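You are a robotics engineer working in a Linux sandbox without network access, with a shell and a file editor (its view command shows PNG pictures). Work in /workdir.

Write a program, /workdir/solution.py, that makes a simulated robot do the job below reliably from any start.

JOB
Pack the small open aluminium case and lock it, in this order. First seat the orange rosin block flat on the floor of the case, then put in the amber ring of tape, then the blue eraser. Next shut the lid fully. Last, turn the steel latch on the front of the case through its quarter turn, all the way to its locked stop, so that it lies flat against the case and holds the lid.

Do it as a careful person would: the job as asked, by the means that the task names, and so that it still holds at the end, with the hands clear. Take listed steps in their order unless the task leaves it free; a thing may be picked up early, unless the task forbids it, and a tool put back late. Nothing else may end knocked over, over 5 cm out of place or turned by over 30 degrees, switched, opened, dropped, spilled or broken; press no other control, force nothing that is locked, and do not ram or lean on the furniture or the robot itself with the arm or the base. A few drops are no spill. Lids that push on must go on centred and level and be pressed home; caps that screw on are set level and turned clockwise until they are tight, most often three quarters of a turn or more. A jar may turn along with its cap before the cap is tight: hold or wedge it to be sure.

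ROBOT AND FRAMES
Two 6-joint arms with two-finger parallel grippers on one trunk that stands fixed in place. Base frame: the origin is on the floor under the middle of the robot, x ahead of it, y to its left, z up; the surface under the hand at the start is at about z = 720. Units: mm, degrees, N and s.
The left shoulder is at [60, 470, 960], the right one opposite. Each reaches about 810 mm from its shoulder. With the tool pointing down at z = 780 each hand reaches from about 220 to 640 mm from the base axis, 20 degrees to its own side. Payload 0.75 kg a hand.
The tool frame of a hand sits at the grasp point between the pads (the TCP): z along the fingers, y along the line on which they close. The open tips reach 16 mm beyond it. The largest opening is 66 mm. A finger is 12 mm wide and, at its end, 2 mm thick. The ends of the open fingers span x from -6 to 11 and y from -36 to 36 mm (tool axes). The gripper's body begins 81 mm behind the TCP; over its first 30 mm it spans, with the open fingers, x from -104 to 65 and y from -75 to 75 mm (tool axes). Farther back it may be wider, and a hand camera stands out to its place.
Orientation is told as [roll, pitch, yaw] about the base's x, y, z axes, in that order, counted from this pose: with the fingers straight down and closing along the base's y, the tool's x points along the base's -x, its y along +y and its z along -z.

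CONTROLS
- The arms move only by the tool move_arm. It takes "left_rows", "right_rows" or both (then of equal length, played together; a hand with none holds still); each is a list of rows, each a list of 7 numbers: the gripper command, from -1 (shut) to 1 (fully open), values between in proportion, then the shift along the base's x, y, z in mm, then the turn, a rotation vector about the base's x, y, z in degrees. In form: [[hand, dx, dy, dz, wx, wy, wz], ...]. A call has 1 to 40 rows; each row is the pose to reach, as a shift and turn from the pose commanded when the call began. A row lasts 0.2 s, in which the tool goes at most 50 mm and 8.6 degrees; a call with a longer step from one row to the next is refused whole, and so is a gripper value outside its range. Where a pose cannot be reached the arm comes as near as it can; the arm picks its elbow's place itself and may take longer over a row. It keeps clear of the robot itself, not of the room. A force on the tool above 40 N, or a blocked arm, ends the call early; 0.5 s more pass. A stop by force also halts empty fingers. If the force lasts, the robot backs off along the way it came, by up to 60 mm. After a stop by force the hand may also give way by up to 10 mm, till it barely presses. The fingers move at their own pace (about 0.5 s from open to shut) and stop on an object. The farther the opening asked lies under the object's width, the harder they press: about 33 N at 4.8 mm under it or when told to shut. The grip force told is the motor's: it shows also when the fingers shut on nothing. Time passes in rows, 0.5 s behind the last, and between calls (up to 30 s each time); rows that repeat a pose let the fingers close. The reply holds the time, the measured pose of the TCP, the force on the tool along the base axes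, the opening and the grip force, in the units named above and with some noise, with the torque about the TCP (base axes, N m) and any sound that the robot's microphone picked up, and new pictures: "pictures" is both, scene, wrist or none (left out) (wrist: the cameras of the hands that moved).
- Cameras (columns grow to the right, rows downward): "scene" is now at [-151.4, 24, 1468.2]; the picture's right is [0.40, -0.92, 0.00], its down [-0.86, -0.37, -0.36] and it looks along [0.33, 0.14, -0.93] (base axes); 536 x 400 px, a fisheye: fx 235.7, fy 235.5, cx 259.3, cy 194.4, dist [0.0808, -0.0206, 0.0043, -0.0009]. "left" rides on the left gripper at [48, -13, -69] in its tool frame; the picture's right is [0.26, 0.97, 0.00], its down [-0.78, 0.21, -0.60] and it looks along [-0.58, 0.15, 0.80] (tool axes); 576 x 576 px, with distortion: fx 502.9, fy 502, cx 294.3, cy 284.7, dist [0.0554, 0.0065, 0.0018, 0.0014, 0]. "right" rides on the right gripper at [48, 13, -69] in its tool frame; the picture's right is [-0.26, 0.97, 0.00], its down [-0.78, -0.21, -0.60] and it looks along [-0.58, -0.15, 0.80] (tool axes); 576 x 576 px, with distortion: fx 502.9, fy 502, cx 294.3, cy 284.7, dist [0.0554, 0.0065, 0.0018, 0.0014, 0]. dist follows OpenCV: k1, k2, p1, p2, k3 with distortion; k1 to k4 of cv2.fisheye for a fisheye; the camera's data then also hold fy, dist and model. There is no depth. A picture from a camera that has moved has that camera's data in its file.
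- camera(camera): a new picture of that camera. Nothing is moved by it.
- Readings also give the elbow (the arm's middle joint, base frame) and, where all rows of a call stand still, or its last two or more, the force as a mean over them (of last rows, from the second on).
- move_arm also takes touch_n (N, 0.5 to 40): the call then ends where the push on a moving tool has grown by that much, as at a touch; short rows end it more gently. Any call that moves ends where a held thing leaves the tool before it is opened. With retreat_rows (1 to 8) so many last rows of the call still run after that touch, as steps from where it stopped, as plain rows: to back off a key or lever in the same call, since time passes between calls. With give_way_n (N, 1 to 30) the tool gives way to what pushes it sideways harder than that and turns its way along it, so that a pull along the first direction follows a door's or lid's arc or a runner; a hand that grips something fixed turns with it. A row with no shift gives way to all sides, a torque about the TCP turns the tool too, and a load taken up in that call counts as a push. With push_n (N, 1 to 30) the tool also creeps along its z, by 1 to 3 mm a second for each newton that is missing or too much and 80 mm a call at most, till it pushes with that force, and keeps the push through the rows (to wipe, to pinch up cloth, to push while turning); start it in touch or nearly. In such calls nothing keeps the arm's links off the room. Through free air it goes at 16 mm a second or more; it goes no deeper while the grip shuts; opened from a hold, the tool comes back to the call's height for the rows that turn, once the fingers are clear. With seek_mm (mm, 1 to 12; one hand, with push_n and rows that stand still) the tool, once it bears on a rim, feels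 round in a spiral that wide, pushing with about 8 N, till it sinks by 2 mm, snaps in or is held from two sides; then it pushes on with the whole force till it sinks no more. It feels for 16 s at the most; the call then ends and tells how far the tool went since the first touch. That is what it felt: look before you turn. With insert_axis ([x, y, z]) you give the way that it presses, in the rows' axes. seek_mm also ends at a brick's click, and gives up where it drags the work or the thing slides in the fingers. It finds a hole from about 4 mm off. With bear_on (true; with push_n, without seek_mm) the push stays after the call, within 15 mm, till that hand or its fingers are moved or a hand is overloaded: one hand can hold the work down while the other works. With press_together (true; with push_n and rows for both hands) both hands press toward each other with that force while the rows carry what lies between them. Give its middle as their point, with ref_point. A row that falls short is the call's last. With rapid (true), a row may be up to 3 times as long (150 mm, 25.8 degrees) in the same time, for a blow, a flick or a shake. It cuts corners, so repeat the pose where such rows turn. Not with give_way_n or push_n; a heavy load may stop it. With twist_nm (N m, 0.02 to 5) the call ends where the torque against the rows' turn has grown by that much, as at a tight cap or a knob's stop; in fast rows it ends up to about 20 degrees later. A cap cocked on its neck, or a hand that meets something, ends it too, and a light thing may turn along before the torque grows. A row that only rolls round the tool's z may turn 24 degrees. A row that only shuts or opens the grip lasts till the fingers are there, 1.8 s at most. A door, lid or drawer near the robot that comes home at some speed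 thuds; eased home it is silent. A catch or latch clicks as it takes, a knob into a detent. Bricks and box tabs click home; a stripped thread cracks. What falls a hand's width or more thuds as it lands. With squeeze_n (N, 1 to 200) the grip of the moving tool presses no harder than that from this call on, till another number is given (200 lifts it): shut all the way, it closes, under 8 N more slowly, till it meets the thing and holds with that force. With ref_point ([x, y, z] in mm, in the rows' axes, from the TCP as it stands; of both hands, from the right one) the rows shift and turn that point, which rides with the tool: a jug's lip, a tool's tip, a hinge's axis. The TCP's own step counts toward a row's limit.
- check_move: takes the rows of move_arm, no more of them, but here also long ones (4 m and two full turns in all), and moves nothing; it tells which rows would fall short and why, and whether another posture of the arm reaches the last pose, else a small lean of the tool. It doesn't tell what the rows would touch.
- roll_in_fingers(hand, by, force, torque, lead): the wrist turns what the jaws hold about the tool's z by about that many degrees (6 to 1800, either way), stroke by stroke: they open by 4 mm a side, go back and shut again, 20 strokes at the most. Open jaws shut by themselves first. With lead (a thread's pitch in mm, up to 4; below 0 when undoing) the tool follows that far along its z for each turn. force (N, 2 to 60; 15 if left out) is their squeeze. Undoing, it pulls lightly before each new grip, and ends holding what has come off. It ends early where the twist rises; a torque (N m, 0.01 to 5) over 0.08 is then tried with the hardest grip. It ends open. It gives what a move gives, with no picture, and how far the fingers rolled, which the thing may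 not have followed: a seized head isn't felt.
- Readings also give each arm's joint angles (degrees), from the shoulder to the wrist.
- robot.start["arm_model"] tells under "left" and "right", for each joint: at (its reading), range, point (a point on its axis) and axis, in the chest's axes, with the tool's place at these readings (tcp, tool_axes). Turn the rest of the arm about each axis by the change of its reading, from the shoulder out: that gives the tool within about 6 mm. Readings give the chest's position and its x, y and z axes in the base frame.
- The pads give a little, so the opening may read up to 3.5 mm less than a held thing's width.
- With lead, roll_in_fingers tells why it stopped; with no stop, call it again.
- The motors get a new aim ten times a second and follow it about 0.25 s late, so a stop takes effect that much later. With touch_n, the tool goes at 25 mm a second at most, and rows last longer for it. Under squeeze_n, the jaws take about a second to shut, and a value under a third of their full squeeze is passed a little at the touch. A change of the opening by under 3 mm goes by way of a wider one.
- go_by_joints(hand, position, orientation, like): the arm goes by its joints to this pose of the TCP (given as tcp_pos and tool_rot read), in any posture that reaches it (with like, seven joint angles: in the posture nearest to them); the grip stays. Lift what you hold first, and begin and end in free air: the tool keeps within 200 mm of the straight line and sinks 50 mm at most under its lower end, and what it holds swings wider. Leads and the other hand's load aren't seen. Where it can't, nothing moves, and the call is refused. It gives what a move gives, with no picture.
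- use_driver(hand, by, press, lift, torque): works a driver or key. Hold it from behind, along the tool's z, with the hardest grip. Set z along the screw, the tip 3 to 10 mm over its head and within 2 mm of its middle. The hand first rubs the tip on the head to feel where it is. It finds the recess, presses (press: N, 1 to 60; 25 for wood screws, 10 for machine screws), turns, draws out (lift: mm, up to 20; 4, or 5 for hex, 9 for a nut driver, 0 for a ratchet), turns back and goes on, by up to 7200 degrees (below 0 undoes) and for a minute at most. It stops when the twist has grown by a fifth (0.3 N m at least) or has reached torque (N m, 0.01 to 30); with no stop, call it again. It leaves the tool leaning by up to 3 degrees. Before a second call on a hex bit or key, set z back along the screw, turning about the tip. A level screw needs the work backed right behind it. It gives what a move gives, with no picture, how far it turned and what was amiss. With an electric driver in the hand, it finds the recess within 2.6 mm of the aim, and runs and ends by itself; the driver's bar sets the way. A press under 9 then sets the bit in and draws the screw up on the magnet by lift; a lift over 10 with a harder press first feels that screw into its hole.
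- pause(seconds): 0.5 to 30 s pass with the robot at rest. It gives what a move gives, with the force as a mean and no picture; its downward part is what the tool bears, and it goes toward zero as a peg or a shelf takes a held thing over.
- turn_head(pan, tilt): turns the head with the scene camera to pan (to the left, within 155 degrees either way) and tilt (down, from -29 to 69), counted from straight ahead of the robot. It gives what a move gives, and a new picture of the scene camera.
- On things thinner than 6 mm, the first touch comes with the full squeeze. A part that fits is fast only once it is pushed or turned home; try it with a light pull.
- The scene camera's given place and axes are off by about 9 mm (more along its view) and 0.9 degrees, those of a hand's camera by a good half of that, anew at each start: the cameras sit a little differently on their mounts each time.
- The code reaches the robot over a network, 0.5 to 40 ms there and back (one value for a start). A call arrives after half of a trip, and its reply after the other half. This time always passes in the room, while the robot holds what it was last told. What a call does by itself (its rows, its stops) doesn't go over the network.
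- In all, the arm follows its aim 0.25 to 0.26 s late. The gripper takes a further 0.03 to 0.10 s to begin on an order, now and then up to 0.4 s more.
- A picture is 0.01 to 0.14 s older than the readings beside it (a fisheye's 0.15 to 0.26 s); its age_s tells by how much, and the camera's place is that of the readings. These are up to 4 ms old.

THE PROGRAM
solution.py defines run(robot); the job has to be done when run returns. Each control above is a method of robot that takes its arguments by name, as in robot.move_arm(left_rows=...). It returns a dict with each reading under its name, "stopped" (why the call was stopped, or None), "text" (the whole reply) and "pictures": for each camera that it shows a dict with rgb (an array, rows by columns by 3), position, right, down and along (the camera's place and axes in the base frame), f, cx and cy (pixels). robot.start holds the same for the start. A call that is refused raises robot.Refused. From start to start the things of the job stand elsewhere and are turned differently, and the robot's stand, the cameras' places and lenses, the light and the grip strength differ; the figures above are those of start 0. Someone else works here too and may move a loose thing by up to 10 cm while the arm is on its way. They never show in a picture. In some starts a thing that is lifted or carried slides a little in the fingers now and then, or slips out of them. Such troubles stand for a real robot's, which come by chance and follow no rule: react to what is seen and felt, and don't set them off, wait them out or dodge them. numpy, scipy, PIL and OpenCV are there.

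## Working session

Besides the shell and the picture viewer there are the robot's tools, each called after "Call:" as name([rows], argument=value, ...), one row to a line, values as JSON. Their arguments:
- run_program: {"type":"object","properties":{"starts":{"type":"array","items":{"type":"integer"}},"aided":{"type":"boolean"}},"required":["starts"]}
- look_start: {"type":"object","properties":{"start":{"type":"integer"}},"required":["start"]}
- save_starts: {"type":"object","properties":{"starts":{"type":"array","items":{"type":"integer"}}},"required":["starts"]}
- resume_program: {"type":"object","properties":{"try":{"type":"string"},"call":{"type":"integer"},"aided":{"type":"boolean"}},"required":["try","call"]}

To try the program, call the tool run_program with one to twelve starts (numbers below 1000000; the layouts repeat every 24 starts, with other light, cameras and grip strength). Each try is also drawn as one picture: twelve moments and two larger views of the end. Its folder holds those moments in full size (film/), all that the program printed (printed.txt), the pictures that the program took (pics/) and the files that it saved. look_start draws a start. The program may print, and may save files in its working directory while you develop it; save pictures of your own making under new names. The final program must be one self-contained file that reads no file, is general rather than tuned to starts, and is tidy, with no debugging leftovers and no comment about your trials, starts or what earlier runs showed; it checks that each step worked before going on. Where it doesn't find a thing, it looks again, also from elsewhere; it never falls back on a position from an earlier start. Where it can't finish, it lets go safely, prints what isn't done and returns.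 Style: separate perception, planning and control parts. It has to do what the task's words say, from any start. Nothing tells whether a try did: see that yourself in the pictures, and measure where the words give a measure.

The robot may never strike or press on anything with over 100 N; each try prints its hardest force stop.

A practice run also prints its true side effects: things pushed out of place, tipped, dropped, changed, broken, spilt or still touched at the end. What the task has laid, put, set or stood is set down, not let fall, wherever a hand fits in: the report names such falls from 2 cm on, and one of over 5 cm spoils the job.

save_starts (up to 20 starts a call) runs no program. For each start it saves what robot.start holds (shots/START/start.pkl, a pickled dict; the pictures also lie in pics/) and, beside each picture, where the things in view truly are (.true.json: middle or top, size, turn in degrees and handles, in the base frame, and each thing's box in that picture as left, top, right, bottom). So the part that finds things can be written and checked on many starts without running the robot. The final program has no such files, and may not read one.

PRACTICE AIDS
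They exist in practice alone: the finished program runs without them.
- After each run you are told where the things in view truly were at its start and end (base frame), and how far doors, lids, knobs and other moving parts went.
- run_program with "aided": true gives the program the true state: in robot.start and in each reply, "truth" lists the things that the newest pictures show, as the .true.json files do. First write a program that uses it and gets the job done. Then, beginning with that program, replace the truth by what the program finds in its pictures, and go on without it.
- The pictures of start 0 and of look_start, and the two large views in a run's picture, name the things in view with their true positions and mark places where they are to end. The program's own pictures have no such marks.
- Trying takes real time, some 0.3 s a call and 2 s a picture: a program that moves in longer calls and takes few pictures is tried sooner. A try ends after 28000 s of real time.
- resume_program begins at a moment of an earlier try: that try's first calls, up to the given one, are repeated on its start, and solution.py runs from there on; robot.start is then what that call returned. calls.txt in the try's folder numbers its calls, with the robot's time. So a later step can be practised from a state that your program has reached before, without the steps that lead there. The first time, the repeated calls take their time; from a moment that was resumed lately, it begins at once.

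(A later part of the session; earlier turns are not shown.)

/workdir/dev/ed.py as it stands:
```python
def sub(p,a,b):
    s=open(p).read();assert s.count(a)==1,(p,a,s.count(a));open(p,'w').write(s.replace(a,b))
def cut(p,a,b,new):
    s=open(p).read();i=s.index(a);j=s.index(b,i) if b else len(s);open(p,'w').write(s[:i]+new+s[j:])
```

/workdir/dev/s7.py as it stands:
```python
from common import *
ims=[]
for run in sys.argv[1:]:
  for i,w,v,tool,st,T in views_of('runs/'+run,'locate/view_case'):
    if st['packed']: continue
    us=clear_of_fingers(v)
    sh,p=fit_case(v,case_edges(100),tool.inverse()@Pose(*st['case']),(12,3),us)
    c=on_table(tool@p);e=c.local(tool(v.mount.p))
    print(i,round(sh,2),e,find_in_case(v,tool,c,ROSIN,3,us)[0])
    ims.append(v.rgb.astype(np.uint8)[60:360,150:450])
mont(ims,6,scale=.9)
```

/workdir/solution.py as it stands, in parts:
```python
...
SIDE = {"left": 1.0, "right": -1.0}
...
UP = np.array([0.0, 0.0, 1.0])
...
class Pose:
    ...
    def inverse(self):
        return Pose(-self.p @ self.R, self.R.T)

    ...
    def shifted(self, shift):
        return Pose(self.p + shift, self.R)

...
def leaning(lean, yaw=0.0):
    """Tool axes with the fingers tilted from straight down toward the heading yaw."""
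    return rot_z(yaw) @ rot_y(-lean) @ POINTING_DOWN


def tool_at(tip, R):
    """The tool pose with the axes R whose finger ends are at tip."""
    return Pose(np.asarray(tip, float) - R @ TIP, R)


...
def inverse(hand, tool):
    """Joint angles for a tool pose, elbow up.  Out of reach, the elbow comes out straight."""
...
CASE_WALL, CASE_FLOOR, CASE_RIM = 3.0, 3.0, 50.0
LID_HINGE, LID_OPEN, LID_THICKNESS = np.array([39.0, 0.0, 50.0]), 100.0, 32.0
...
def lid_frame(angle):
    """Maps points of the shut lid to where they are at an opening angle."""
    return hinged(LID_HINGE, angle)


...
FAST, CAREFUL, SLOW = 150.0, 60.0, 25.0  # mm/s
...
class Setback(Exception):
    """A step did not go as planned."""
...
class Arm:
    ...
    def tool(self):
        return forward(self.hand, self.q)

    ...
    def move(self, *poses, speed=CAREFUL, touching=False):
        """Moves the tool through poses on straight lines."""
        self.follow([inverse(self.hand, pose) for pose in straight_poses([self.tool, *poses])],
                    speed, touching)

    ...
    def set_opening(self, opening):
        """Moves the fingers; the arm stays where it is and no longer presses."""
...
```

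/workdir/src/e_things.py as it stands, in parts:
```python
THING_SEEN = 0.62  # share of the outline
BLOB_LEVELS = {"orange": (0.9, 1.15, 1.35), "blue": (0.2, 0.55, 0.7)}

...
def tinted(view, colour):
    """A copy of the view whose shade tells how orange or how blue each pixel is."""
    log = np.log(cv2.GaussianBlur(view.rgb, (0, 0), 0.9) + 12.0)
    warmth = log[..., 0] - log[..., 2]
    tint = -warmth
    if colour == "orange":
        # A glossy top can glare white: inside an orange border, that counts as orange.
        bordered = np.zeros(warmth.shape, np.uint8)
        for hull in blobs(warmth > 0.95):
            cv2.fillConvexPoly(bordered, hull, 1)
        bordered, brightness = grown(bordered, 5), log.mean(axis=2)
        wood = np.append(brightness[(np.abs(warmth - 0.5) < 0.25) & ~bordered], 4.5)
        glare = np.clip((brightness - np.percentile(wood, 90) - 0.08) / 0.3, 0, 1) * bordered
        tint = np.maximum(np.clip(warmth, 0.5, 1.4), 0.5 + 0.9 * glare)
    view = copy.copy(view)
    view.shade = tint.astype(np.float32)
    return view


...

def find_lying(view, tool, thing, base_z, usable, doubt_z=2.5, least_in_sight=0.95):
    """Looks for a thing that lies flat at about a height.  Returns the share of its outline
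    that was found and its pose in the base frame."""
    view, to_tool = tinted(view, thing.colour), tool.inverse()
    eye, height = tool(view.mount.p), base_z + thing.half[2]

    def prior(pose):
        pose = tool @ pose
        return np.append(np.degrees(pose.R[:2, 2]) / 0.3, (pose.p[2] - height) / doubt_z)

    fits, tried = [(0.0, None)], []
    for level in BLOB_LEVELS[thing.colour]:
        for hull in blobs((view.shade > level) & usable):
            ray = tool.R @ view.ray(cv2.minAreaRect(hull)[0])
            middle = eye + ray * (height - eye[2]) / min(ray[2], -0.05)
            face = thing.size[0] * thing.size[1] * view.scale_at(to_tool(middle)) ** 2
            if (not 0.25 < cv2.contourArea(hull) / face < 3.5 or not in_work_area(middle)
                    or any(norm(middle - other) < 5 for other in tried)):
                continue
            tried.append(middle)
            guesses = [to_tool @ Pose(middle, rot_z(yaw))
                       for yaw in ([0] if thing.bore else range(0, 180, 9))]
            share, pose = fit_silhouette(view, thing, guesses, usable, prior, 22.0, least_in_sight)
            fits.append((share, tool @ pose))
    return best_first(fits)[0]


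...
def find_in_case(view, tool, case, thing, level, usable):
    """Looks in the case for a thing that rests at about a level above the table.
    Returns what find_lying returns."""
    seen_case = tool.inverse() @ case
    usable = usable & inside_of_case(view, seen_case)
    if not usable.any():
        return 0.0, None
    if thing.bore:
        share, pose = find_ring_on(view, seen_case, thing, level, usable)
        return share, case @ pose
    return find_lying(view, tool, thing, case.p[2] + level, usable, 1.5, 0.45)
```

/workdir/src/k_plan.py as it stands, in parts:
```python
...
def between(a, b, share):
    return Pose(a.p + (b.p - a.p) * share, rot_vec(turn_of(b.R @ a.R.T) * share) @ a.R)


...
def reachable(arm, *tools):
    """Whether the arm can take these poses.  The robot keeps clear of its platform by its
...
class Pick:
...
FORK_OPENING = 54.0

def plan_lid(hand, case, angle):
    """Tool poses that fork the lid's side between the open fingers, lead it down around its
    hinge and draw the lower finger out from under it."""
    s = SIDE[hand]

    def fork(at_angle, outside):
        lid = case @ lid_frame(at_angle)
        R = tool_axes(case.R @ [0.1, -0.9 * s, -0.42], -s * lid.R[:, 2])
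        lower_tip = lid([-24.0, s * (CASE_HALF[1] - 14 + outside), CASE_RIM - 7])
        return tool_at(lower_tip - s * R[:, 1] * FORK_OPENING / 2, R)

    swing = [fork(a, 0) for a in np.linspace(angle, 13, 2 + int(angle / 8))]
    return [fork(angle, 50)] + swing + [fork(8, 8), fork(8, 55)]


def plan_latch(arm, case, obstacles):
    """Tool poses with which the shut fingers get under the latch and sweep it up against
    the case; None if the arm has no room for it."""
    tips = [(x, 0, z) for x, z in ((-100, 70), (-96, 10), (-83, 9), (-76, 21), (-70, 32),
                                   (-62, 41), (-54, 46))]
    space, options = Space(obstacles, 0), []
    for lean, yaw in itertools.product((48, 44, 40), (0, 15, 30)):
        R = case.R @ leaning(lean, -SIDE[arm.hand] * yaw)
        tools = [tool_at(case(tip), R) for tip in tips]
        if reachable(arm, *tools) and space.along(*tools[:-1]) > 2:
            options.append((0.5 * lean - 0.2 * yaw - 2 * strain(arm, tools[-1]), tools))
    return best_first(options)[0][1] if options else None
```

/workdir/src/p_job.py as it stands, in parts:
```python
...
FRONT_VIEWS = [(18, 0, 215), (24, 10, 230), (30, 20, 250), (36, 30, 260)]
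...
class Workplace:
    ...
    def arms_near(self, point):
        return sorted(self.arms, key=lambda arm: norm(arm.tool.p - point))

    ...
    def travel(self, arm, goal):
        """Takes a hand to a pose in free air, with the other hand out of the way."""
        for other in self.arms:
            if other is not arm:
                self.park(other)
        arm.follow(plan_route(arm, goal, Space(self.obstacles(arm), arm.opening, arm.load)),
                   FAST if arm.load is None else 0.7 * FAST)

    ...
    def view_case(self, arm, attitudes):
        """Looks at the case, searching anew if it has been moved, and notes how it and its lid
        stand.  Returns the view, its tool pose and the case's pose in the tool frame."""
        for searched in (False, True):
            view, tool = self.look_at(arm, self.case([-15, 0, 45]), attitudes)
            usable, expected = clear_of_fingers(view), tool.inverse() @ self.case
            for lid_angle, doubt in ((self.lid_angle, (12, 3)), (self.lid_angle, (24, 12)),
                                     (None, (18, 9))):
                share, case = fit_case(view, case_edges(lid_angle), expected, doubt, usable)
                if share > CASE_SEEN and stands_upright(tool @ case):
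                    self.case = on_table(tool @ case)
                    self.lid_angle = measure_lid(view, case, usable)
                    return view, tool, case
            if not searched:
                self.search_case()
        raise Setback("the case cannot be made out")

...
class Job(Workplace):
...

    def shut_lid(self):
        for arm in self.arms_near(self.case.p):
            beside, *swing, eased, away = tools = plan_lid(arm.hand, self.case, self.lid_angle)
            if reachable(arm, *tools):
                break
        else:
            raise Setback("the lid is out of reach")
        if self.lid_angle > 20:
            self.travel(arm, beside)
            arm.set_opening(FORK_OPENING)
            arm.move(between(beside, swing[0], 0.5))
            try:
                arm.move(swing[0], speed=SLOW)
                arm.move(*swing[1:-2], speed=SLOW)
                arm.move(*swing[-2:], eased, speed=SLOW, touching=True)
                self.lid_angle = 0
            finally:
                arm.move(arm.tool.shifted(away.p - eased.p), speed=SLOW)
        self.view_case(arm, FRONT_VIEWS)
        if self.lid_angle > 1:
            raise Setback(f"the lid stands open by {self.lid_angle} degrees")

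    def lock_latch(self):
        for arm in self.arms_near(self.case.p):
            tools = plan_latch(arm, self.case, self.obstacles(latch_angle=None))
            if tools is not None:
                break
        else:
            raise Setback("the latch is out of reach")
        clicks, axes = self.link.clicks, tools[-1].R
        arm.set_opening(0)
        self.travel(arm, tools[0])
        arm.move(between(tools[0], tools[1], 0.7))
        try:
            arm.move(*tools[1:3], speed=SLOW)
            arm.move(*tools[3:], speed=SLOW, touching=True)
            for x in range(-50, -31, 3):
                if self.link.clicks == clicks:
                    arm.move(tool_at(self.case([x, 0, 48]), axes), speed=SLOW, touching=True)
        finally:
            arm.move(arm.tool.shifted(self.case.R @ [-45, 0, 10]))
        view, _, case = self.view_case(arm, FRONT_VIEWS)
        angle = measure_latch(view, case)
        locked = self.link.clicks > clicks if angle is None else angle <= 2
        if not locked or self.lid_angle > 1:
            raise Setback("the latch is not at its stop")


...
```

View /workdir/pics/m.png

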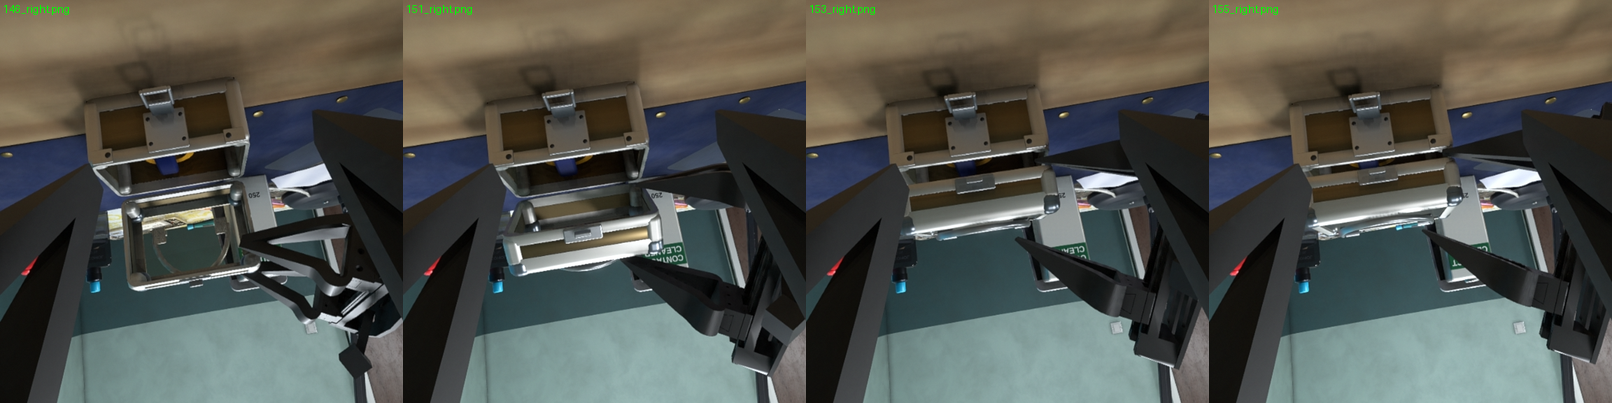

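```bash
cd /workdir && cat > /tmp/e.py <<'EOF'
exec(open('dev/ed.py').read())
p='src/e_things.py'
sub(p,'"blue": (0.2, 0.55, 0.7)}','"blue": (0.2, 0.55, 0.7), "bright": (4.2, 4.5, 4.8)}')
sub(p,'how orange or how blue each','how orange, blue or bright each')
sub(p,'''    tint = -warmth
    if colour == "orange":
''','''    if colour == "blue":
        tint = -warmth
    elif colour == "bright":
        tint = np.clip(log[..., 0], 3.8, 5.1)
    else:
''')
sub(p,'usable, doubt_z=2.5, least_in_sight=0.95):','usable, colour=None, least_in_sight=0.95):')
sub(p,'tinted(view, thing.colour), tool.inverse()','tinted(view, colour or thing.colour), tool.inverse()')
sub(p,'/ doubt_z)','/ 2.0)')
sub(p,'''    return find_lying(view, tool, thing, case.p[2] + level, usable, 1.5, 0.45)''','''    colour = "bright" if thing.colour == "orange" else thing.colour  # the lining is dark brown
    return find_lying(view, tool, thing, case.p[2] + level, usable, colour, 0.45)''')
p='src/k_plan.py'
cut(p,'    swing = [fork','def plan_latch','''    swing = [fork(a, 0) for a in np.linspace(angle, 15, 2 + int(angle / 8))]
    return [fork(angle, 50), *swing, fork(15, 55).shifted(8 * UP)]


def plan_lid_press(hand, case, angle):
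    """Tool poses with which the shut fingers press a lid that stands ajar home."""
    spot = np.array([-31.0, 38.0 * SIDE[hand], CASE_RIM + LID_THICKNESS])
    R = case.R @ leaning(25, -40 * SIDE[hand])
    return [tool_at(case(tip), R) for tip in (lid_frame(angle)(spot + 30 * UP),
                                              lid_frame(angle)(spot), spot - 2 * UP)]


''')
p='src/p_job.py'
sub(p,'self.case([-15, 0, 45])','self.case(45 * UP)')
cut(p,'    def shut_lid','    def lock_latch','''    def arm_and_way(self, plan):
        """The nearest arm that reaches all the poses of a plan for the lid, and those poses."""
        for arm in self.arms_near(self.case.p):
            tools = plan(arm.hand, self.case, self.lid_angle)
            if reachable(arm, *tools):
                return arm, tools
        raise Setback("the lid is out of reach")

    def lead_lid_down(self):
        arm, (beside, *swing, away) = self.arm_and_way(plan_lid_swing)
        self.travel(arm, beside)
        arm.set_opening(FORK_OPENING)
        arm.move(between(beside, swing[0], 0.5))
        try:
            arm.move(swing[0], speed=SLOW)
            arm.move(*swing[1:-2], speed=SLOW)
            arm.move(*swing[-2:], speed=SLOW, touching=True)
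            self.lid_angle = 0
        finally:
            arm.move(arm.tool.shifted(away.p - swing[-1].p), speed=SLOW)

    def press_lid_home(self):
        arm, (above, *down) = self.arm_and_way(plan_lid_press)
        arm.set_opening(0)
        self.travel(arm, above)
        try:
            arm.move(*down, speed=SLOW, touching=True)
            self.lid_angle = 0
        finally:
            arm.move(above)

    def shut_lid(self):
        if self.lid_angle > 35:
            self.lead_lid_down()
        else:
            self.press_lid_home()
        self.view_case(self.arms_near(self.case.p)[0], FRONT_VIEWS)
        if self.lid_angle > 1:
            raise Setback(f"the lid stands open by {self.lid_angle} degrees")

''')
sub('src/k_plan.py','def plan_lid(','def plan_lid_swing(')
EOF
python3 /tmp/e.py; python3 dev/s7.py 014_start8 014_start1 014_start3 014_start4;  cat src/*.py dev/dbg1.py > solution.py
```

```text
56 0.85 [-124.56    4.17  249.3 ] 0.0
60 0.85 [-120.66   -3.88  255.16] 0.0
57 0.89 [-128.41  -12.85  251.6 ] 0.0
62 0.89 [-120.88   34.52  253.91] 0.0
56 0.85 [-113.49    0.21  258.41] 0.0
70 0.9 [-108.02  -30.43  262.8 ] 0.0
```

Call:
run_program(starts=[2,5,6,10,13,22,23], aided=true)

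```text
start 2: the program ran to its end; ended at 431 s after 158 calls; force stops 0; side effects: none; picture: runs/017_start2/film.png
truly, at the start (base frame, mm): rosin block middle [353.0, -44.0, 728.0], turned -157.0 degrees; parts case top [420.0, 50.0, 723.0], turned -90.0 degrees; amber tape roll middle [244.0, -29.0, 726.0], turned -32.0 degrees; blue eraser middle [362.0, 264.0, 724.0], turned -117.0 degrees; parts case lid middle [487.0, 50.0, 805.0], turned to 100.0 degrees (shut 0.0, open 100.0); parts case latch middle [365.0, 50.0, 743.0], turned to 80.0 degrees (shut 0.0, open 80.0); aluminium parts case middle [420.0, 50.0, 745.0], turned -90.0 degrees; alcohol bottle cap middle [669.0, -102.0, 822.0], turned 72.0 degrees; toothpick pot cap middle [659.0, -176.0, 784.0], turned 90.0 degrees; navy curtain middle [524.0, -432.0, 1033.0], its own corners [[505.0, -599.0, 153.0], [533.0, -258.0, 154.0], [537.0, -255.0, 1910.0], [519.0, -600.0, 1910.0]], 2% lying open; toothpick middle [650.0, -179.0, 753.0], turned 90.0 degrees; toothpick middle [654.0, -172.0, 753.0], turned 90.0 degrees; toothpick middle [655.0, -165.0, 753.0], turned 90.0 degrees; toothpick pot middle [659.0, -176.0, 752.0], turned 90.0 degrees; toothpick middle [664.0, -186.0, 753.0], turned 90.0 degrees; alcohol bottle middle [669.0, -102.0, 766.0], turned 72.0 degrees
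truly, at the end (base frame, mm): parts case lid middle [428.0, 44.0, 792.0], turned to -0.0 degrees (shut 0.0, open 100.0); parts case latch middle [386.0, 46.0, 756.0], turned to 0.1 degrees (shut 0.0, open 80.0); navy curtain middle [524.0, -432.0, 1033.0], its own corners [[505.0, -599.0, 153.0], [533.0, -258.0, 154.0], [537.0, -255.0, 1910.0], [519.0, -600.0, 1910.0]], 2% lying open; repair book cover middle [545.0, 388.0, 734.0], turned to -0.0 degrees (shut 0.0, open 180.0); repair book middle [545.0, 388.0, 727.0], turned 86.0 degrees; steel parts dish middle [490.0, 505.0, 728.0], turned 90.0 degrees; glass screen guard middle [552.0, 221.0, 720.0], turned 142.0 degrees; parts case handle middle [413.0, 45.0, 806.0], turned to -0.0 degrees (shut 0.0, open 178.0); aluminium parts case middle [428.0, 44.0, 745.0], turned -93.0 degrees; desk lamp plug middle [570.0, 570.0, 753.0], turned 90.0 degrees; white wiping rag middle [643.0, 263.0, 724.0], its own corners [[643.0, 165.0, 721.0], [578.0, 257.0, 721.0], [646.0, 357.0, 721.0], [581.0, 271.0, 723.0]], 58% lying open; heating mat plug middle [440.0, 690.0, 753.0], turned 90.0 degrees; sealed cleaner tin middle [629.0, 124.0, 788.0], turned 83.0 degrees; toothpick pot cap middle [659.0, -176.0, 784.0], turned 90.0 degrees; desk lamp cord middle [661.0, 477.0, 731.0]; lamp swivel middle [718.0, 288.0, 767.0], turned to -0.0 degrees (shut -70.0, open 70.0)
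truly, parts that move: parts case lid turns from 0 (shut) to 100 (open) degrees: 100 at the start, -0 to 100 on the way, -0 at the end; parts case latch turns from 0 (shut) to 80 (open) degrees: 80 at the start, 0.1 to 80 on the way, 0.1 at the end; repair book cover turns from 0 (shut) to 180 (open) degrees: -0 at the start, -0 to -0 on the way, -0 at the end; lamp lower arm turns from -15 (shut) to 35 (open) degrees: -0 at the start, -0 to -0 on the way, -0 at the end; parts case handle turns from 0 (shut) to 178 (open) degrees: 0 at the start, 0 to 0.1 on the way, -0 at the end; nipper handle turns from 0 (shut) to 28 (open) degrees: -0 at the start, -0 to -0 on the way, -0 at the end; lamp swivel turns from -70 (shut) to 70 (open) degrees: -0 at the start, -0 to -0 on the way, -0 at the end
The case is packed, shut and locked.

start 5: the program ran to its end; ended at 435 s after 156 calls; force stops 0; side effects: none; picture: runs/017_start5/film.png
truly, at the start (base frame, mm): rosin block middle [311.0, -233.0, 728.0], turned 25.0 degrees; amber tape roll middle [241.0, 56.0, 726.0], turned 171.0 degrees; blue eraser middle [403.0, 156.0, 724.0], turned 90.0 degrees; parts case lid middle [537.0, -50.0, 805.0], turned to 100.0 degrees (shut 0.0, open 100.0); aluminium parts case middle [470.0, -50.0, 745.0], turned -90.0 degrees; glass screen guard middle [602.0, 121.0, 720.0], turned 142.0 degrees; navy curtain middle [574.0, -532.0, 1033.0], its own corners [[554.0, -699.0, 153.0], [583.0, -358.0, 154.0], [587.0, -355.0, 1910.0], [569.0, -700.0, 1910.0]], 2% lying open; repair book cover middle [595.0, 288.0, 734.0], turned to -0.0 degrees (shut 0.0, open 180.0); repair book middle [595.0, 288.0, 727.0], turned 86.0 degrees; sealed cleaner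 tin middle [679.0, 23.0, 788.0], turned 83.0 degrees; steel parts dish middle [540.0, 405.0, 728.0], turned 90.0 degrees; white wiping rag middle [693.0, 163.0, 724.0], its own corners [[693.0, 64.0, 721.0], [629.0, 156.0, 721.0], [696.0, 257.0, 721.0], [631.0, 171.0, 723.0]], 58% lying open; alcohol bottle cap middle [719.0, -202.0, 822.0], turned 72.0 degrees; lamp lower arm middle [789.0, 158.0, 942.0], turned to -0.0 degrees (shut -15.0, open 35.0); phone display middle [727.0, 17.0, 792.0], turned 173.0 degrees; toothpick pot cap middle [709.0, -276.0, 784.0], turned 90.0 degrees
truly, at the end (base frame, mm): parts case lid middle [476.0, -56.0, 792.0], turned to -0.0 degrees (shut 0.0, open 100.0); parts case latch middle [434.0, -53.0, 756.0], turned to 0.1 degrees (shut 0.0, open 80.0); steel parts dish middle [540.0, 405.0, 728.0], turned 90.0 degrees; heating mat plug middle [490.0, 590.0, 753.0], turned 90.0 degrees; repair book cover middle [595.0, 288.0, 734.0], turned to -0.0 degrees (shut 0.0, open 180.0); parts case handle middle [461.0, -55.0, 806.0], turned to -0.0 degrees (shut 0.0, open 178.0); repair book middle [595.0, 288.0, 727.0], turned 86.0 degrees; navy curtain middle [574.0, -532.0, 1033.0], its own corners [[554.0, -699.0, 153.0], [583.0, -358.0, 154.0], [587.0, -355.0, 1910.0], [569.0, -700.0, 1910.0]], 2% lying open; aluminium parts case middle [476.0, -56.0, 745.0], turned -94.0 degrees; glass screen guard middle [602.0, 121.0, 720.0], turned 142.0 degrees; toothpick pot cap middle [709.0, -276.0, 784.0], turned 90.0 degrees; toothpick middle [705.0, -265.0, 753.0], turned 90.0 degrees; toothpick pot middle [709.0, -276.0, 752.0], turned 90.0 degrees; desk lamp cord middle [711.0, 377.0, 731.0]; toothpick middle [718.0, -269.0, 753.0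], turned 90.0 degrees; alcohol bottle cap middle [719.0, -202.0, 822.0], turned 72.0 degrees
truly, parts that move: parts case lid turns from 0 (shut) to 100 (open) degrees: 100 at the start, -0 to 100 on the way, -0 at the end; repair book cover turns from 0 (shut) to 180 (open) degrees: -0 at the start, -0 to -0 on the way, -0 at the end; lamp lower arm turns from -15 (shut) to 35 (open) degrees: -0 at the start, -0 to -0 on the way, -0 at the end; parts case latch turns from 0 (shut) to 80 (open) degrees: 80 at the start, 0.1 to 80 on the way, 0.1 at the end; parts case handle turns from 0 (shut) to 178 (open) degrees: 0 at the start, 0 to 0.1 on the way, -0 at the end; nipper handle turns from 0 (shut) to 28 (open) degrees: -0 at the start, -0 to -0 on the way, -0 at the end; lamp swivel turns from -70 (shut) to 70 (open) degrees: -0 at the start, -0 to -0 on the way, -0 at the end
The case is packed, shut and locked.

start 6: the program ran to its end; ended at 432 s after 154 calls; force stops 0; side effects: none; picture: runs/017_start6/film.png
truly, at the start (base frame, mm): rosin block middle [258.0, -142.0, 728.0], turned -75.0 degrees; parts case top [470.0, -50.0, 723.0], turned -90.0 degrees; amber tape roll middle [239.0, 63.0, 726.0], turned -14.0 degrees; blue eraser middle [291.0, 144.0, 724.0], turned 178.0 degrees; parts case lid middle [537.0, -50.0, 805.0], turned to 100.0 degrees (shut 0.0, open 100.0); parts case latch middle [415.0, -50.0, 743.0], turned to 80.0 degrees (shut 0.0, open 80.0); parts case handle middle [554.0, -50.0, 817.0], turned to 0.0 degrees (shut 0.0, open 178.0); aluminium parts case middle [470.0, -50.0, 745.0], turned -90.0 degrees; glass screen guard middle [602.0, 121.0, 720.0], turned 142.0 degrees; repair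 book cover middle [595.0, 288.0, 734.0], turned to -0.0 degrees (shut 0.0, open 180.0); repair book middle [595.0, 288.0, 727.0], turned 86.0 degrees; sealed cleaner tin middle [679.0, 23.0, 788.0], turned 83.0 degrees; steel parts dish middle [540.0, 405.0, 728.0], turned 90.0 degrees; white wiping rag middle [693.0, 163.0, 724.0], its own corners [[693.0, 64.0, 721.0], [629.0, 156.0, 721.0], [696.0, 257.0, 721.0], [631.0, 171.0, 723.0]], 58% lying open; lamp lower arm middle [789.0, 158.0, 942.0], turned to -0.0 degrees (shut -15.0, open 35.0); phone display middle [727.0, 17.0, 792.0], turned 173.0 degrees
truly, at the end (base frame, mm): parts case lid middle [474.0, -54.0, 792.0], turned to -0.0 degrees (shut 0.0, open 100.0); parts case latch middle [432.0, -52.0, 756.0], turned to 0.1 degrees (shut 0.0, open 80.0); steel parts dish middle [540.0, 405.0, 728.0], turned 90.0 degrees; heating mat plug middle [490.0, 590.0, 753.0], turned 90.0 degrees; parts case handle middle [459.0, -53.0, 806.0], turned to -0.0 degrees (shut 0.0, open 178.0); repair book cover middle [595.0, 288.0, 734.0], turned to -0.0 degrees (shut 0.0, open 180.0); repair book middle [595.0, 288.0, 727.0], turned 86.0 degrees; navy curtain middle [574.0, -532.0, 1033.0], its own corners [[554.0, -699.0, 153.0], [583.0, -358.0, 154.0], [587.0, -355.0, 1910.0], [569.0, -700.0, 1910.0]], 2% lying open; aluminium parts case middle [474.0, -54.0, 745.0], turned -93.0 degrees; glass screen guard middle [602.0, 121.0, 720.0], turned 142.0 degrees; toothpick pot cap middle [709.0, -276.0, 784.0], turned 90.0 degrees; toothpick pot middle [709.0, -276.0, 752.0], turned 90.0 degrees; alcohol bottle cap middle [719.0, -202.0, 822.0], turned 72.0 degrees; desk lamp cord middle [711.0, 377.0, 731.0]
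truly, parts that move: parts case lid turns from 0 (shut) to 100 (open) degrees: 100 at the start, -0 to 100 on the way, -0 at the end; parts case latch turns from 0 (shut) to 80 (open) degrees: 80 at the start, 0.1 to 80 on the way, 0.1 at the end; parts case handle turns from 0 (shut) to 178 (open) degrees: 0 at the start, 0 to 0.1 on the way, -0 at the end; repair book cover turns from 0 (shut) to 180 (open) degrees: -0 at the start, -0 to -0 on the way, -0 at the end; lamp lower arm turns from -15 (shut) to 35 (open) degrees: -0 at the start, -0 to -0 on the way, -0 at the end; nipper handle turns from 0 (shut) to 28 (open) degrees: -0 at the start, -0 to -0 on the way, -0 at the end
The case is packed, shut and locked.

start 10: the program ran to its end; ended at 384 s after 146 calls; force stops 0; side effects: none; picture: runs/017_start10/film.png
truly, at the start (base frame, mm): rosin block middle [288.0, -207.0, 728.0], turned -53.0 degrees; parts case top [420.0, -50.0, 723.0], turned -90.0 degrees; amber tape roll middle [289.0, 43.0, 726.0], turned -164.0 degrees; blue eraser middle [348.0, 106.0, 724.0], turned 35.0 degrees; parts case lid middle [487.0, -50.0, 805.0], turned to 100.0 degrees (shut 0.0, open 100.0); parts case latch middle [365.0, -50.0, 743.0], turned to 80.0 degrees (shut 0.0, open 80.0); parts case handle middle [504.0, -50.0, 817.0], turned to 0.0 degrees (shut 0.0, open 178.0); aluminium parts case middle [420.0, -50.0, 745.0], turned -90.0 degrees; navy curtain middle [524.0, -532.0, 1033.0], its own corners [[504.0, -699.0, 153.0], [533.0, -358.0, 154.0], [537.0, -355.0, 1910.0], [519.0, -700.0, 1910.0]], 2% lying open; glass screen guard middle [552.0, 121.0, 720.0], turned 142.0 degrees; alcohol bottle cap middle [669.0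, -202.0, 822.0], turned 72.0 degrees; sealed cleaner tin middle [629.0, 23.0, 788.0], turned 83.0 degrees; toothpick pot cap middle [659.0, -276.0, 784.0], turned 90.0 degrees; toothpick middle [650.0, -279.0, 753.0], turned 90.0 degrees; toothpick middle [654.0, -272.0, 753.0], turned 90.0 degrees; toothpick middle [655.0, -265.0, 753.0], turned 90.0 degrees
truly, at the end (base frame, mm): parts case lid middle [424.0, -47.0, 792.0], turned to -0.0 degrees (shut 0.0, open 100.0); parts case latch middle [382.0, -49.0, 756.0], turned to 0.1 degrees (shut 0.0, open 80.0); steel parts dish middle [490.0, 405.0, 728.0], turned 90.0 degrees; repair book cover middle [545.0, 288.0, 734.0], turned to -0.0 degrees (shut 0.0, open 180.0); repair book middle [545.0, 288.0, 727.0], turned 86.0 degrees; heating mat plug middle [440.0, 590.0, 753.0], turned 90.0 degrees; desk lamp plug middle [570.0, 470.0, 753.0], turned 90.0 degrees; parts case handle middle [409.0, -47.0, 806.0], turned to -0.0 degrees (shut 0.0, open 178.0); navy curtain middle [524.0, -532.0, 1033.0], its own corners [[504.0, -699.0, 153.0], [533.0, -358.0, 154.0], [537.0, -355.0, 1910.0], [519.0, -700.0, 1910.0]], 2% lying open; aluminium parts case middle [424.0, -47.0, 745.0], turned -87.0 degrees; glass screen guard middle [552.0, 121.0, 720.0], turned 142.0 degrees; toothpick pot cap middle [659.0, -276.0, 784.0], turned 90.0 degrees; desk lamp cord middle [661.0, 377.0, 731.0]; heating mat cord middle [584.0, 594.0, 732.0]; alcohol bottle middle [669.0, -202.0, 766.0], turned 72.0 degrees; white wiping rag middle [643.0, 163.0, 724.0], its own corners [[643.0, 64.0, 721.0], [579.0, 156.0, 721.0], [646.0, 257.0, 721.0], [581.0, 171.0, 723.0]], 58% lying open
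truly, parts that move: parts case lid turns from 0 (shut) to 100 (open) degrees: 100 at the start, -0 to 100 on the way, -0 at the end; parts case latch turns from 0 (shut) to 80 (open) degrees: 80 at the start, 0.1 to 80 on the way, 0.1 at the end; parts case handle turns from 0 (shut) to 178 (open) degrees: 0 at the start, 0 to 0.1 on the way, -0 at the end; repair book cover turns from 0 (shut) to 180 (open) degrees: -0 at the start, -0 to -0 on the way, -0 at the end; nipper handle turns from 0 (shut) to 28 (open) degrees: -0 at the start, -0 to -0 on the way, -0 at the end
The case is packed, shut and locked.

start 13: the program ran to its end; ended at 884 s after 231 calls; force stops 9, the hardest at 40 N; side effects: parts case was pushed out of place; picture: runs/017_start13/film.png
truly, at the start (base frame, mm): rosin block middle [388.0, -53.0, 728.0], turned 174.0 degrees; amber tape roll middle [332.0, 82.0, 726.0], turned -9.0 degrees; blue eraser middle [389.0, 172.0, 724.0], turned -129.0 degrees; parts case lid middle [537.0, 0.0, 805.0], turned to 100.0 degrees (shut 0.0, open 100.0); aluminium parts case middle [470.0, 0.0, 745.0], turned -90.0 degrees; navy curtain middle [574.0, -482.0, 1033.0], its own corners [[554.0, -649.0, 153.0], [583.0, -308.0, 154.0], [587.0, -305.0, 1910.0], [569.0, -650.0, 1910.0]], 2% lying open; alcohol bottle cap middle [719.0, -152.0, 822.0], turned 72.0 degrees; toothpick pot cap middle [709.0, -226.0, 784.0], turned 90.0 degrees; toothpick middle [700.0, -229.0, 753.0], turned 90.0 degrees; toothpick middle [704.0, -222.0, 753.0], turned 90.0 degrees; toothpick middle [705.0, -215.0, 753.0], turned 90.0 degrees; glass screen guard middle [602.0, 171.0, 720.0], turned 142.0 degrees; toothpick pot middle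 [709.0, -226.0, 752.0], turned 90.0 degrees; toothpick middle [714.0, -236.0, 753.0], turned 90.0 degrees; toothpick middle [718.0, -219.0, 753.0], turned 90.0 degrees; alcohol bottle middle [719.0, -152.0, 766.0], turned 72.0 degrees
truly, at the end (base frame, mm): rosin block middle [351.0, 25.0, 731.0], turned 56.0 degrees; parts case top [363.0, 48.0, 723.0], turned -123.0 degrees; amber tape roll middle [382.0, 51.0, 742.0], turned 2.0 degrees; blue eraser middle [368.0, 73.0, 730.0], turned 147.0 degrees; parts case lid middle [419.0, 11.0, 805.0], turned to 100.0 degrees (shut 0.0, open 100.0); steel parts dish middle [540.0, 455.0, 728.0], turned 90.0 degrees; repair book cover middle [595.0, 338.0, 734.0], turned to -0.0 degrees (shut 0.0, open 180.0); repair book middle [595.0, 338.0, 727.0], turned 86.0 degrees; aluminium parts case middle [363.0, 48.0, 745.0], turned -123.0 degrees; navy curtain middle [574.0, -482.0, 1033.0], its own corners [[554.0, -649.0, 153.0], [583.0, -308.0, 154.0], [587.0, -305.0, 1910.0], [569.0, -650.0, 1910.0]], 2% lying open; heating mat plug middle [490.0, 640.0, 753.0], turned 90.0 degrees; glass screen guard middle [602.0, 171.0, 720.0], turned 142.0 degrees; desk lamp plug middle [620.0, 520.0, 753.0], turned 90.0 degrees; white wiping rag middle [693.0, 213.0, 724.0], its own corners [[693.0, 114.0, 721.0], [629.0, 206.0, 721.0], [696.0, 307.0, 721.0], [631.0, 221.0, 723.0]], 58% lying open; toothpick pot cap middle [709.0, -226.0, 784.0], turned 90.0 degrees; desk lamp cord middle [711.0, 427.0, 731.0]
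truly, parts that move: parts case lid turns from 0 (shut) to 100 (open) degrees: 100 at the start, 100 to 100 on the way, 100 at the end; repair book cover turns from 0 (shut) to 180 (open) degrees: -0 at the start, -0 to -0 on the way, -0 at the end; parts case latch turns from 0 (shut) to 80 (open) degrees: 80 at the start, 80 to 80 on the way, 80 at the end; parts case handle turns from 0 (shut) to 178 (open) degrees: 0 at the start, 0 to 177.4 on the way, 177.2 at the end; nipper handle turns from 0 (shut) to 28 (open) degrees: -0 at the start, -0 to -0 on the way, -0 at the end; lamp lower arm turns from -15 (shut) to 35 (open) degrees: -0 at the start, -0 to -0 on the way, -0 at the end
the left arm stopped (stopped in row 6 (left hand): the force on the tool passed its limit at 40 N (the readings are from after the stop); the commanded pose is now the measured one); trying again
the left arm stopped (stopped in row 14 (left hand): the force on the tool passed its limit at 40 N (the readings are from after the stop); the commanded pose is now the measured one); trying again
the left arm stopped (stopped in row 7 (left hand): the force on the tool passed its limit at 40 N (the readings are from after the stop); the commanded pose is now the measured one); trying again
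the case cannot be made out; trying again
the eraser is no longer where it was; trying again
the left arm stopped (stopped in row 7 (left hand): the force on the tool passed its limit at 40 N (the readings are from after the stop); the commanded pose is now the measured one); trying again
the left arm stopped (stopped in row 34 (left hand): the force on the tool passed its limit at 40 N (the readings are from after the stop); the commanded pose is now the measured one); trying again
the eraser is no longer where it was; trying again
Gave up: the case is not to be seen.  Not done: pack the eraser, shut the lid, lock the latch.

start 22: the program ran to its end; ended at 650 s after 230 calls; force stops 1, the hardest at 40 N; side effects: amber tape was dropped, not set down; picture: runs/017_start22/film.png
truly, at the start (base frame, mm): rosin block middle [375.0, -198.0, 728.0], turned -32.0 degrees; parts case top [420.0, 50.0, 723.0], turned -90.0 degrees; amber tape roll middle [319.0, 72.0, 726.0], turned 155.0 degrees; parts case lid middle [487.0, 50.0, 805.0], turned to 100.0 degrees (shut 0.0, open 100.0); aluminium parts case middle [420.0, 50.0, 745.0], turned -90.0 degrees; navy curtain middle [524.0, -432.0, 1033.0], its own corners [[504.0, -599.0, 153.0], [533.0, -258.0, 154.0], [537.0, -255.0, 1910.0], [519.0, -600.0, 1910.0]], 2% lying open; glass screen guard middle [552.0, 221.0, 720.0], turned 142.0 degrees; sealed cleaner tin middle [629.0, 123.0, 788.0], turned 83.0 degrees; lamp lower arm middle [739.0, 258.0, 942.0], turned to -0.0 degrees (shut -15.0, open 35.0); alcohol bottle cap middle [669.0, -102.0, 822.0], turned 72.0 degrees; repair book cover middle [545.0, 388.0, 734.0], turned to -0.0 degrees (shut 0.0, open 180.0); phone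 display middle [677.0, 117.0, 792.0], turned 173.0 degrees; repair book middle [545.0, 388.0, 727.0], turned 86.0 degrees; toothpick pot cap middle [659.0, -176.0, 784.0], turned 90.0 degrees; toothpick middle [650.0, -179.0, 753.0], turned 90.0 degrees; white wiping rag middle [643.0, 263.0, 724.0], its own corners [[643.0, 164.0, 721.0], [579.0, 256.0, 721.0], [646.0, 357.0, 721.0], [581.0, 271.0, 723.0]], 58% lying open
truly, at the end (base frame, mm): parts case lid middle [422.0, 47.0, 792.0], turned to -0.0 degrees (shut 0.0, open 100.0); parts case latch middle [367.0, 49.0, 743.0], turned to 80.0 degrees (shut 0.0, open 80.0); navy curtain middle [527.0, -435.0, 1032.0], its own corners [[499.0, -603.0, 153.0], [542.0, -259.0, 153.0], [537.0, -255.0, 1910.0], [519.0, -600.0, 1910.0]], 2% lying open; repair book cover middle [545.0, 388.0, 734.0], turned to -0.0 degrees (shut 0.0, open 180.0); repair book middle [545.0, 388.0, 727.0], turned 86.0 degrees; parts case handle middle [407.0, 48.0, 806.0], turned to -0.0 degrees (shut 0.0, open 178.0); glass screen guard middle [552.0, 221.0, 720.0], turned 142.0 degrees; aluminium parts case middle [422.0, 47.0, 745.0], turned -92.0 degrees; desk lamp plug middle [570.0, 570.0, 753.0], turned 90.0 degrees; white wiping rag middle [643.0, 263.0, 724.0], its own corners [[643.0, 164.0, 721.0], [579.0, 256.0, 721.0], [646.0, 357.0, 721.0], [581.0, 271.0, 723.0]], 58% lying open; heating mat plug middle [440.0, 690.0, 753.0], turned 90.0 degrees; toothpick pot cap middle [659.0, -176.0, 784.0], turned 90.0 degrees; sealed cleaner tin middle [629.0, 123.0, 788.0], turned 83.0 degrees; desk lamp cord middle [661.0, 477.0, 731.0]; lamp swivel middle [718.0, 288.0, 767.0], turned to -0.0 degrees (shut -70.0, open 70.0); alcohol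 bottle cap middle [669.0, -102.0, 822.0], turned 72.0 degrees
truly, parts that move: parts case lid turns from 0 (shut) to 100 (open) degrees: 100 at the start, -0 to 100 on the way, -0 at the end; lamp lower arm turns from -15 (shut) to 35 (open) degrees: -0 at the start, -0 to -0 on the way, -0 at the end; repair book cover turns from 0 (shut) to 180 (open) degrees: -0 at the start, -0 to -0 on the way, -0 at the end; parts case latch turns from 0 (shut) to 80 (open) degrees: 80 at the start, 80 to 80 on the way, 80 at the end; parts case handle turns from 0 (shut) to 178 (open) degrees: 0 at the start, 0 to 0.2 on the way, -0 at the end; nipper handle turns from 0 (shut) to 28 (open) degrees: -0 at the start, -0 to -0 on the way, -0 at the end; lamp swivel turns from -70 (shut) to 70 (open) degrees: -0 at the start, -0 to -0 on the way, -0 at the end
the ring of tape did not come to rest on its seat; trying again
the left arm stopped (stopped in row 2 (left hand): the force on the tool passed its limit at 40 N (the readings are from after the stop); the commanded pose is now the measured one); trying again
the latch is out of reach; trying again
the latch is out of reach; trying again
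the latch is out of reach; trying again
Gave up: the latch is out of reach.  Not done: lock the latch.

start 23: the program ran to its end; ended at 462 s after 184 calls; force stops 0; side effects: none; picture: runs/017_start23/film.png
truly, at the start (base frame, mm): rosin block middle [322.0, 33.0, 728.0], turned 76.0 degrees; parts case top [420.0, 50.0, 723.0], turned -90.0 degrees; amber tape roll middle [247.0, 96.0, 726.0], turned 85.0 degrees; blue eraser middle [283.0, 162.0, 724.0], turned 172.0 degrees; parts case lid middle [487.0, 50.0, 805.0], turned to 100.0 degrees (shut 0.0, open 100.0); parts case latch middle [365.0, 50.0, 743.0], turned to 80.0 degrees (shut 0.0, open 80.0); parts case handle middle [503.0, 50.0, 817.0], turned to 0.0 degrees (shut 0.0, open 178.0); aluminium parts case middle [420.0, 50.0, 745.0], turned -90.0 degrees; repair book cover middle [545.0, 388.0, 734.0], turned to -0.0 degrees (shut 0.0, open 180.0); lamp lower arm middle [739.0, 258.0, 942.0], turned to -0.0 degrees (shut -15.0, open 35.0); repair book middle [545.0, 388.0, 727.0], turned 86.0 degrees; glass screen guard middle [552.0, 221.0, 720.0], turned 142.0 degrees; steel parts dish middle [490.0, 505.0, 728.0], turned 90.0 degrees; sealed cleaner tin middle [629.0, 124.0, 788.0], turned 83.0 degrees; alcohol bottle cap middle [669.0, -102.0, 822.0], turned 72.0 degrees; white wiping rag middle [643.0, 263.0, 724.0], its own corners [[643.0, 165.0, 721.0], [578.0, 257.0, 721.0], [646.0, 357.0, 721.0], [581.0, 271.0, 723.0]], 58% lying open
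truly, at the end (base frame, mm): parts case lid middle [428.0, 43.0, 792.0], turned to -0.0 degrees (shut 0.0, open 100.0); parts case latch middle [385.0, 46.0, 756.0], turned to 0.1 degrees (shut 0.0, open 80.0); navy curtain middle [528.0, -433.0, 1033.0], its own corners [[503.0, -602.0, 153.0], [554.0, -256.0, 154.0], [537.0, -255.0, 1910.0], [519.0, -600.0, 1910.0]], 2% lying open; repair book cover middle [545.0, 388.0, 734.0], turned to -0.0 degrees (shut 0.0, open 180.0); repair book middle [545.0, 388.0, 727.0], turned 86.0 degrees; steel parts dish middle [490.0, 505.0, 728.0], turned 90.0 degrees; glass screen guard middle [552.0, 221.0, 720.0], turned 142.0 degrees; parts case handle middle [413.0, 44.0, 806.0], turned to -0.0 degrees (shut 0.0, open 178.0); aluminium parts case middle [428.0, 43.0, 745.0], turned -93.0 degrees; desk lamp plug middle [570.0, 570.0, 753.0], turned 90.0 degrees; white wiping rag middle [643.0, 263.0, 724.0], its own corners [[643.0, 165.0, 721.0], [578.0, 257.0, 721.0], [646.0, 357.0, 721.0], [581.0, 271.0, 723.0]], 58% lying open; heating mat plug middle [440.0, 690.0, 753.0], turned 90.0 degrees; sealed cleaner tin middle [629.0, 124.0, 788.0], turned 83.0 degrees; toothpick pot cap middle [659.0, -176.0, 784.0], turned 90.0 degrees; desk lamp cord middle [661.0, 477.0, 731.0]; lamp swivel middle [718.0, 288.0, 767.0], turned to -0.0 degrees (shut -70.0, open 70.0)
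truly, parts that move: parts case lid turns from 0 (shut) to 100 (open) degrees: 100 at the start, -0 to 100 on the way, -0 at the end; parts case latch turns from 0 (shut) to 80 (open) degrees: 80 at the start, 0.1 to 80 on the way, 0.1 at the end; parts case handle turns from 0 (shut) to 178 (open) degrees: 0 at the start, 0 to 0.1 on the way, -0 at the end; repair book cover turns from 0 (shut) to 180 (open) degrees: -0 at the start, -0 to -0 on the way, -0 at the end; lamp lower arm turns from -15 (shut) to 35 (open) degrees: -0 at the start, -0 to -0 on the way, -0 at the end; nipper handle turns from 0 (shut) to 28 (open) degrees: -0 at the start, -0 to -0 on the way, -0 at the end; lamp swivel turns from -70 (shut) to 70 (open) degrees: -0 at the start, -0 to -0 on the way, -0 at the end
the eraser is no longer where it was; trying again
The case is packed, shut and locked.
```

```bash
cd /workdir; python3 dev/sm.py 017
```

```text
017_2 mnt 73 79 92 | case 78 cal 1.3 | held 0.75 1.3 3.7 5.6 | take 2.8 low 3.0 | in 0/0/0/0/0/0/0/0/0/66 93 64 | latch -1 tc | rosin ('731', 't0') case 420,50,0 424,45,-3 428,44,-3
017_5 mnt 97 90 | case 86 cal 1.0 | held 0.9 1.3 3.9 2.2 | take 2.9 low 3.4 | in 0/0/0/0/0/0/0/0/41/0/66 94 69 | latch -1 tc | rosin ('731', 't0') case 470,-50,0 474,-56,-4 476,-56,-4
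017_6 mnt 94 96 | case 85 cal 1.6 | held 0.84 2.1 2.9 1.1 | take 1.6 low 4.0 | in 0/0/0/0/0/0/0/0/0/0/0/72 92 78 | latch -1 tc | rosin ('731', 't0') case 470,-50,0 472,-53,-3 474,-54,-3
017_10 mnt 80 80 87 | case 79 cal 1.4 | held 0.77 1.7 3.5 3.6 | take 1.7 low 3.8 | in 0/0/0/0/0/0/0/0/48/65 96 74 | latch -1 tc | rosin ('731', 't0') case 420,-50,0 422,-47,2 424,-47,3
017_13 mnt 71 71 96 | case 21 cal 1.0 | held 0.83 4.5 2.6 11.0 | take 2.7 low 5.2 | in 0/0/0/0/0/0/0/0/0/0/0/96 86 0/0/0/0/0/0 | latch  | rosin ('731', 't0') case 470,0,0 357,32,-22 356,32,-22 350,34,-22 363,48,-33
      SETBACK the left arm stopped (stopped in row 7 (left hand): the force on the tool passed its limit at 40 N (the readings are from after the stop); the commanded pose is n
      SETBACK the left arm stopped (stopped in row 7 (left hand): the force on the tool passed its limit at 40 N (the readings are from after the stop); the commanded pose is n
      SETBACK the left arm stopped (stopped in row 10 (left hand): the force on the tool passed its limit at 40 N (the readings are from after the stop); the commanded pose is 
      SETBACK the left arm stopped (stopped in row 6 (left hand): the force on the tool passed its limit at 40 N (the readings are from after the stop); the commanded pose is n
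      SETBACK the left arm stopped (stopped in row 14 (left hand): the force on the tool passed its limit at 40 N (the readings are from after the stop); the commanded pose is 
      SETBACK the left arm stopped (stopped in row 7 (left hand): the force on the tool passed its limit at 40 N (the readings are from after the stop); the commanded pose is n
      SETBACK the case cannot be made out
      SETBACK the eraser is no longer where it was
      SETBACK the left arm stopped (out of reach)
      SETBACK the left arm stopped (stopped in row 15 (left hand): the force on the tool passed its limit at 40 N (the readings are from after the stop); the commanded pose is 
      SETBACK the left arm stopped (stopped in row 7 (left hand): the force on the tool passed its limit at 40 N (the readings are from after the stop); the commanded pose is n
      SETBACK the left arm stopped (stopped in row 34 (left hand): the force on the tool passed its limit at 40 N (the readings are from after the stop); the commanded pose is 
      SETBACK the eraser is no longer where it was
      SETBACK the case is not to be seen
017_22 mnt 88 68 68 | case 30 cal 1.8 | held 0.41 1.0 9.9 17.2 | take 2.1 low 3.1 | in 0/0/0/0/0/0/0/0/0/54/0/0/0/0/0/0/0/0/0 0/0 84 0/0/0/54/56/80 | latch tt | rosin ('731', 't0') case 420,50,0 422,47,-2
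      SETBACK the ring of tape did not come to rest on its seat
      SETBACK the left arm stopped (stopped in row 2 (left hand): the force on the tool passed its limit at 40 N (the readings are from after the stop); the commanded pose is n
      SETBACK the latch is out of reach
      SETBACK the latch is out of reach
      SETBACK the latch is out of reach
      SETBACK the latch is out of reach
017_23 mnt 73 74 73 72 | case 84 cal 2.0 | held 0.78 1.4 2.8 2.5 | take 4.3 low 2.9 | in 0/0/0/0/0/0/0/0/0/0/0/0/62/0/0/0/0/0/0 92 80 | latch -1 tc | rosin ('731', 't0') case 420,50,0 425,43,-3 428,43,-3
      SETBACK the eraser is no longer where it was
```

```bash
cd /workdir && sed -i 's/for level in BLOB_LEVELS\[thing.colour\]/for level in BLOB_LEVELS[colour or thing.colour]/' src/e_things.py && python3 dev/s7.py 014_start8 014_start1 014_start3 014_start4 | cut -d']' -f2 | cut -c1-5 | xargs
cat > dev/tr.sh <<'EOF'
# tr.sh run from to
awk -v a=$2 -v b=$3 '/^[0-9]/{n=$1} n>=a&&n<=b' runs/$1/trace.txt | sed -E 's/\(the readings are.*//; s/the force on the tool passed its limit/FORCE/; s/ +/ /g; s/\[ /[/g; s/([0-9]{3})\.[0-9]?/\1/g' | grep -v "find_lying .* 0\.[45]" | cut -c1-150
EOF
n=$(grep -m1 "TEXT.*stopped" runs/017_start13/trace.txt | cut -d' ' -f1); bash dev/tr.sh 017_start13 $((n-5)) $((n+24))
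```

```text
0.94 0.69 0.88 0.92 0.94 0.72
21 PIC r
 fit_case 0.89
 calibrate [468 0.9 720 ] 0.5 [0.8 0.4 0.9 1. 0.7 0.7 0.6]
 calibrate [468 0.9 720 ] 0.5 [0.8 0.4 0.9 1. 0.7 0.7 0.6]
22 76s r survey/travel/park to [292 -340 875] miss [-0. -0.7 -1.9] w 66.2
24 88s l survey/travel to [277 -22. 933] miss [1.9 -0.6 3. ] w 66.2
25 PIC l
 find_lying rosin block 0.74 [386 -52.7 728] 84
26 TEXT ['stopped in row 7 (left hand): FORCE at 40 N 
SETBACK the left arm stopped (stopped in row 7 (left hand): FORCE at 40 N 
26 90s l survey/travel/park to [292 340 875] miss [-1.6 -351 71.8] w 66.2
27 TEXT ['stopped in row 7 (left hand): FORCE at 40 N 
SETBACK the left arm stopped (stopped in row 7 (left hand): FORCE at 40 N 
27 92s l survey/travel to [277 113 933] miss [13.4 -114 12.2] w 66.2
30 110s l survey/travel/park to [292 340 875] miss [0.6 -1.4 -12.4] w 66.2
31 112s r survey/travel to [276 -247 929] miss [-0.5 -0.6 -2.9] w 66.2
32 PIC r
33 114s r survey/travel/park to [292 -340 875] miss [1.3 -1.1 -3.9] w 66.2
34 117s l survey/travel to [277 248 933] miss [-1.5 -1.9 1. ] w 66.2
35 PIC l
 find_lying eraser 0.82 [387 173 723] 51
36 119s l survey/travel/park to [292 340 875] miss [0.8 -0.7 1.9] w 66.2
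37 123s r survey/travel to [196 -47.1 929] miss [-1.3 -0.4 1.4] w 66.2
38 PIC r
39 127s r survey/travel/park to [292 -340 875] miss [-0. -0.6 -2.3] w 66.2
40 133s l survey/travel to [197 48. 933] miss [-0. 2.3 -3.9] w 66.2
41 PIC l
 find_lying ring of tape 0.76 [330 82.3 726] 1
 find_lying eraser 0.65 [386 173 723] 50
 plan_pick ('right', 'lean 20', 54.0) True
42 144s l close_in/travel/park to [292 340 875] miss [2.6 -1. 0.3] w 66.2
43 147s r close_in/travel to [377 -79.4 779] miss [-1.3 1. 1.1] w 66.2
44 PIC r
 find_lying rosin block 0.83 [385 -52.4 727] 84
 find_lying eraser 0.69 [385 178 723] 53
46 152s r close_in to [382 -61.2 744] miss [1.5 1.9 1.7] w 53.9
47 PIC r
 find_lying rosin block 0.77 [385 -52.1 727] 84
 find_lying eraser 0.61 [384 178 723] 50
48 156s r take to [385 -52.1 727] miss [1.5 -0.2 0.6] w 53.9
```

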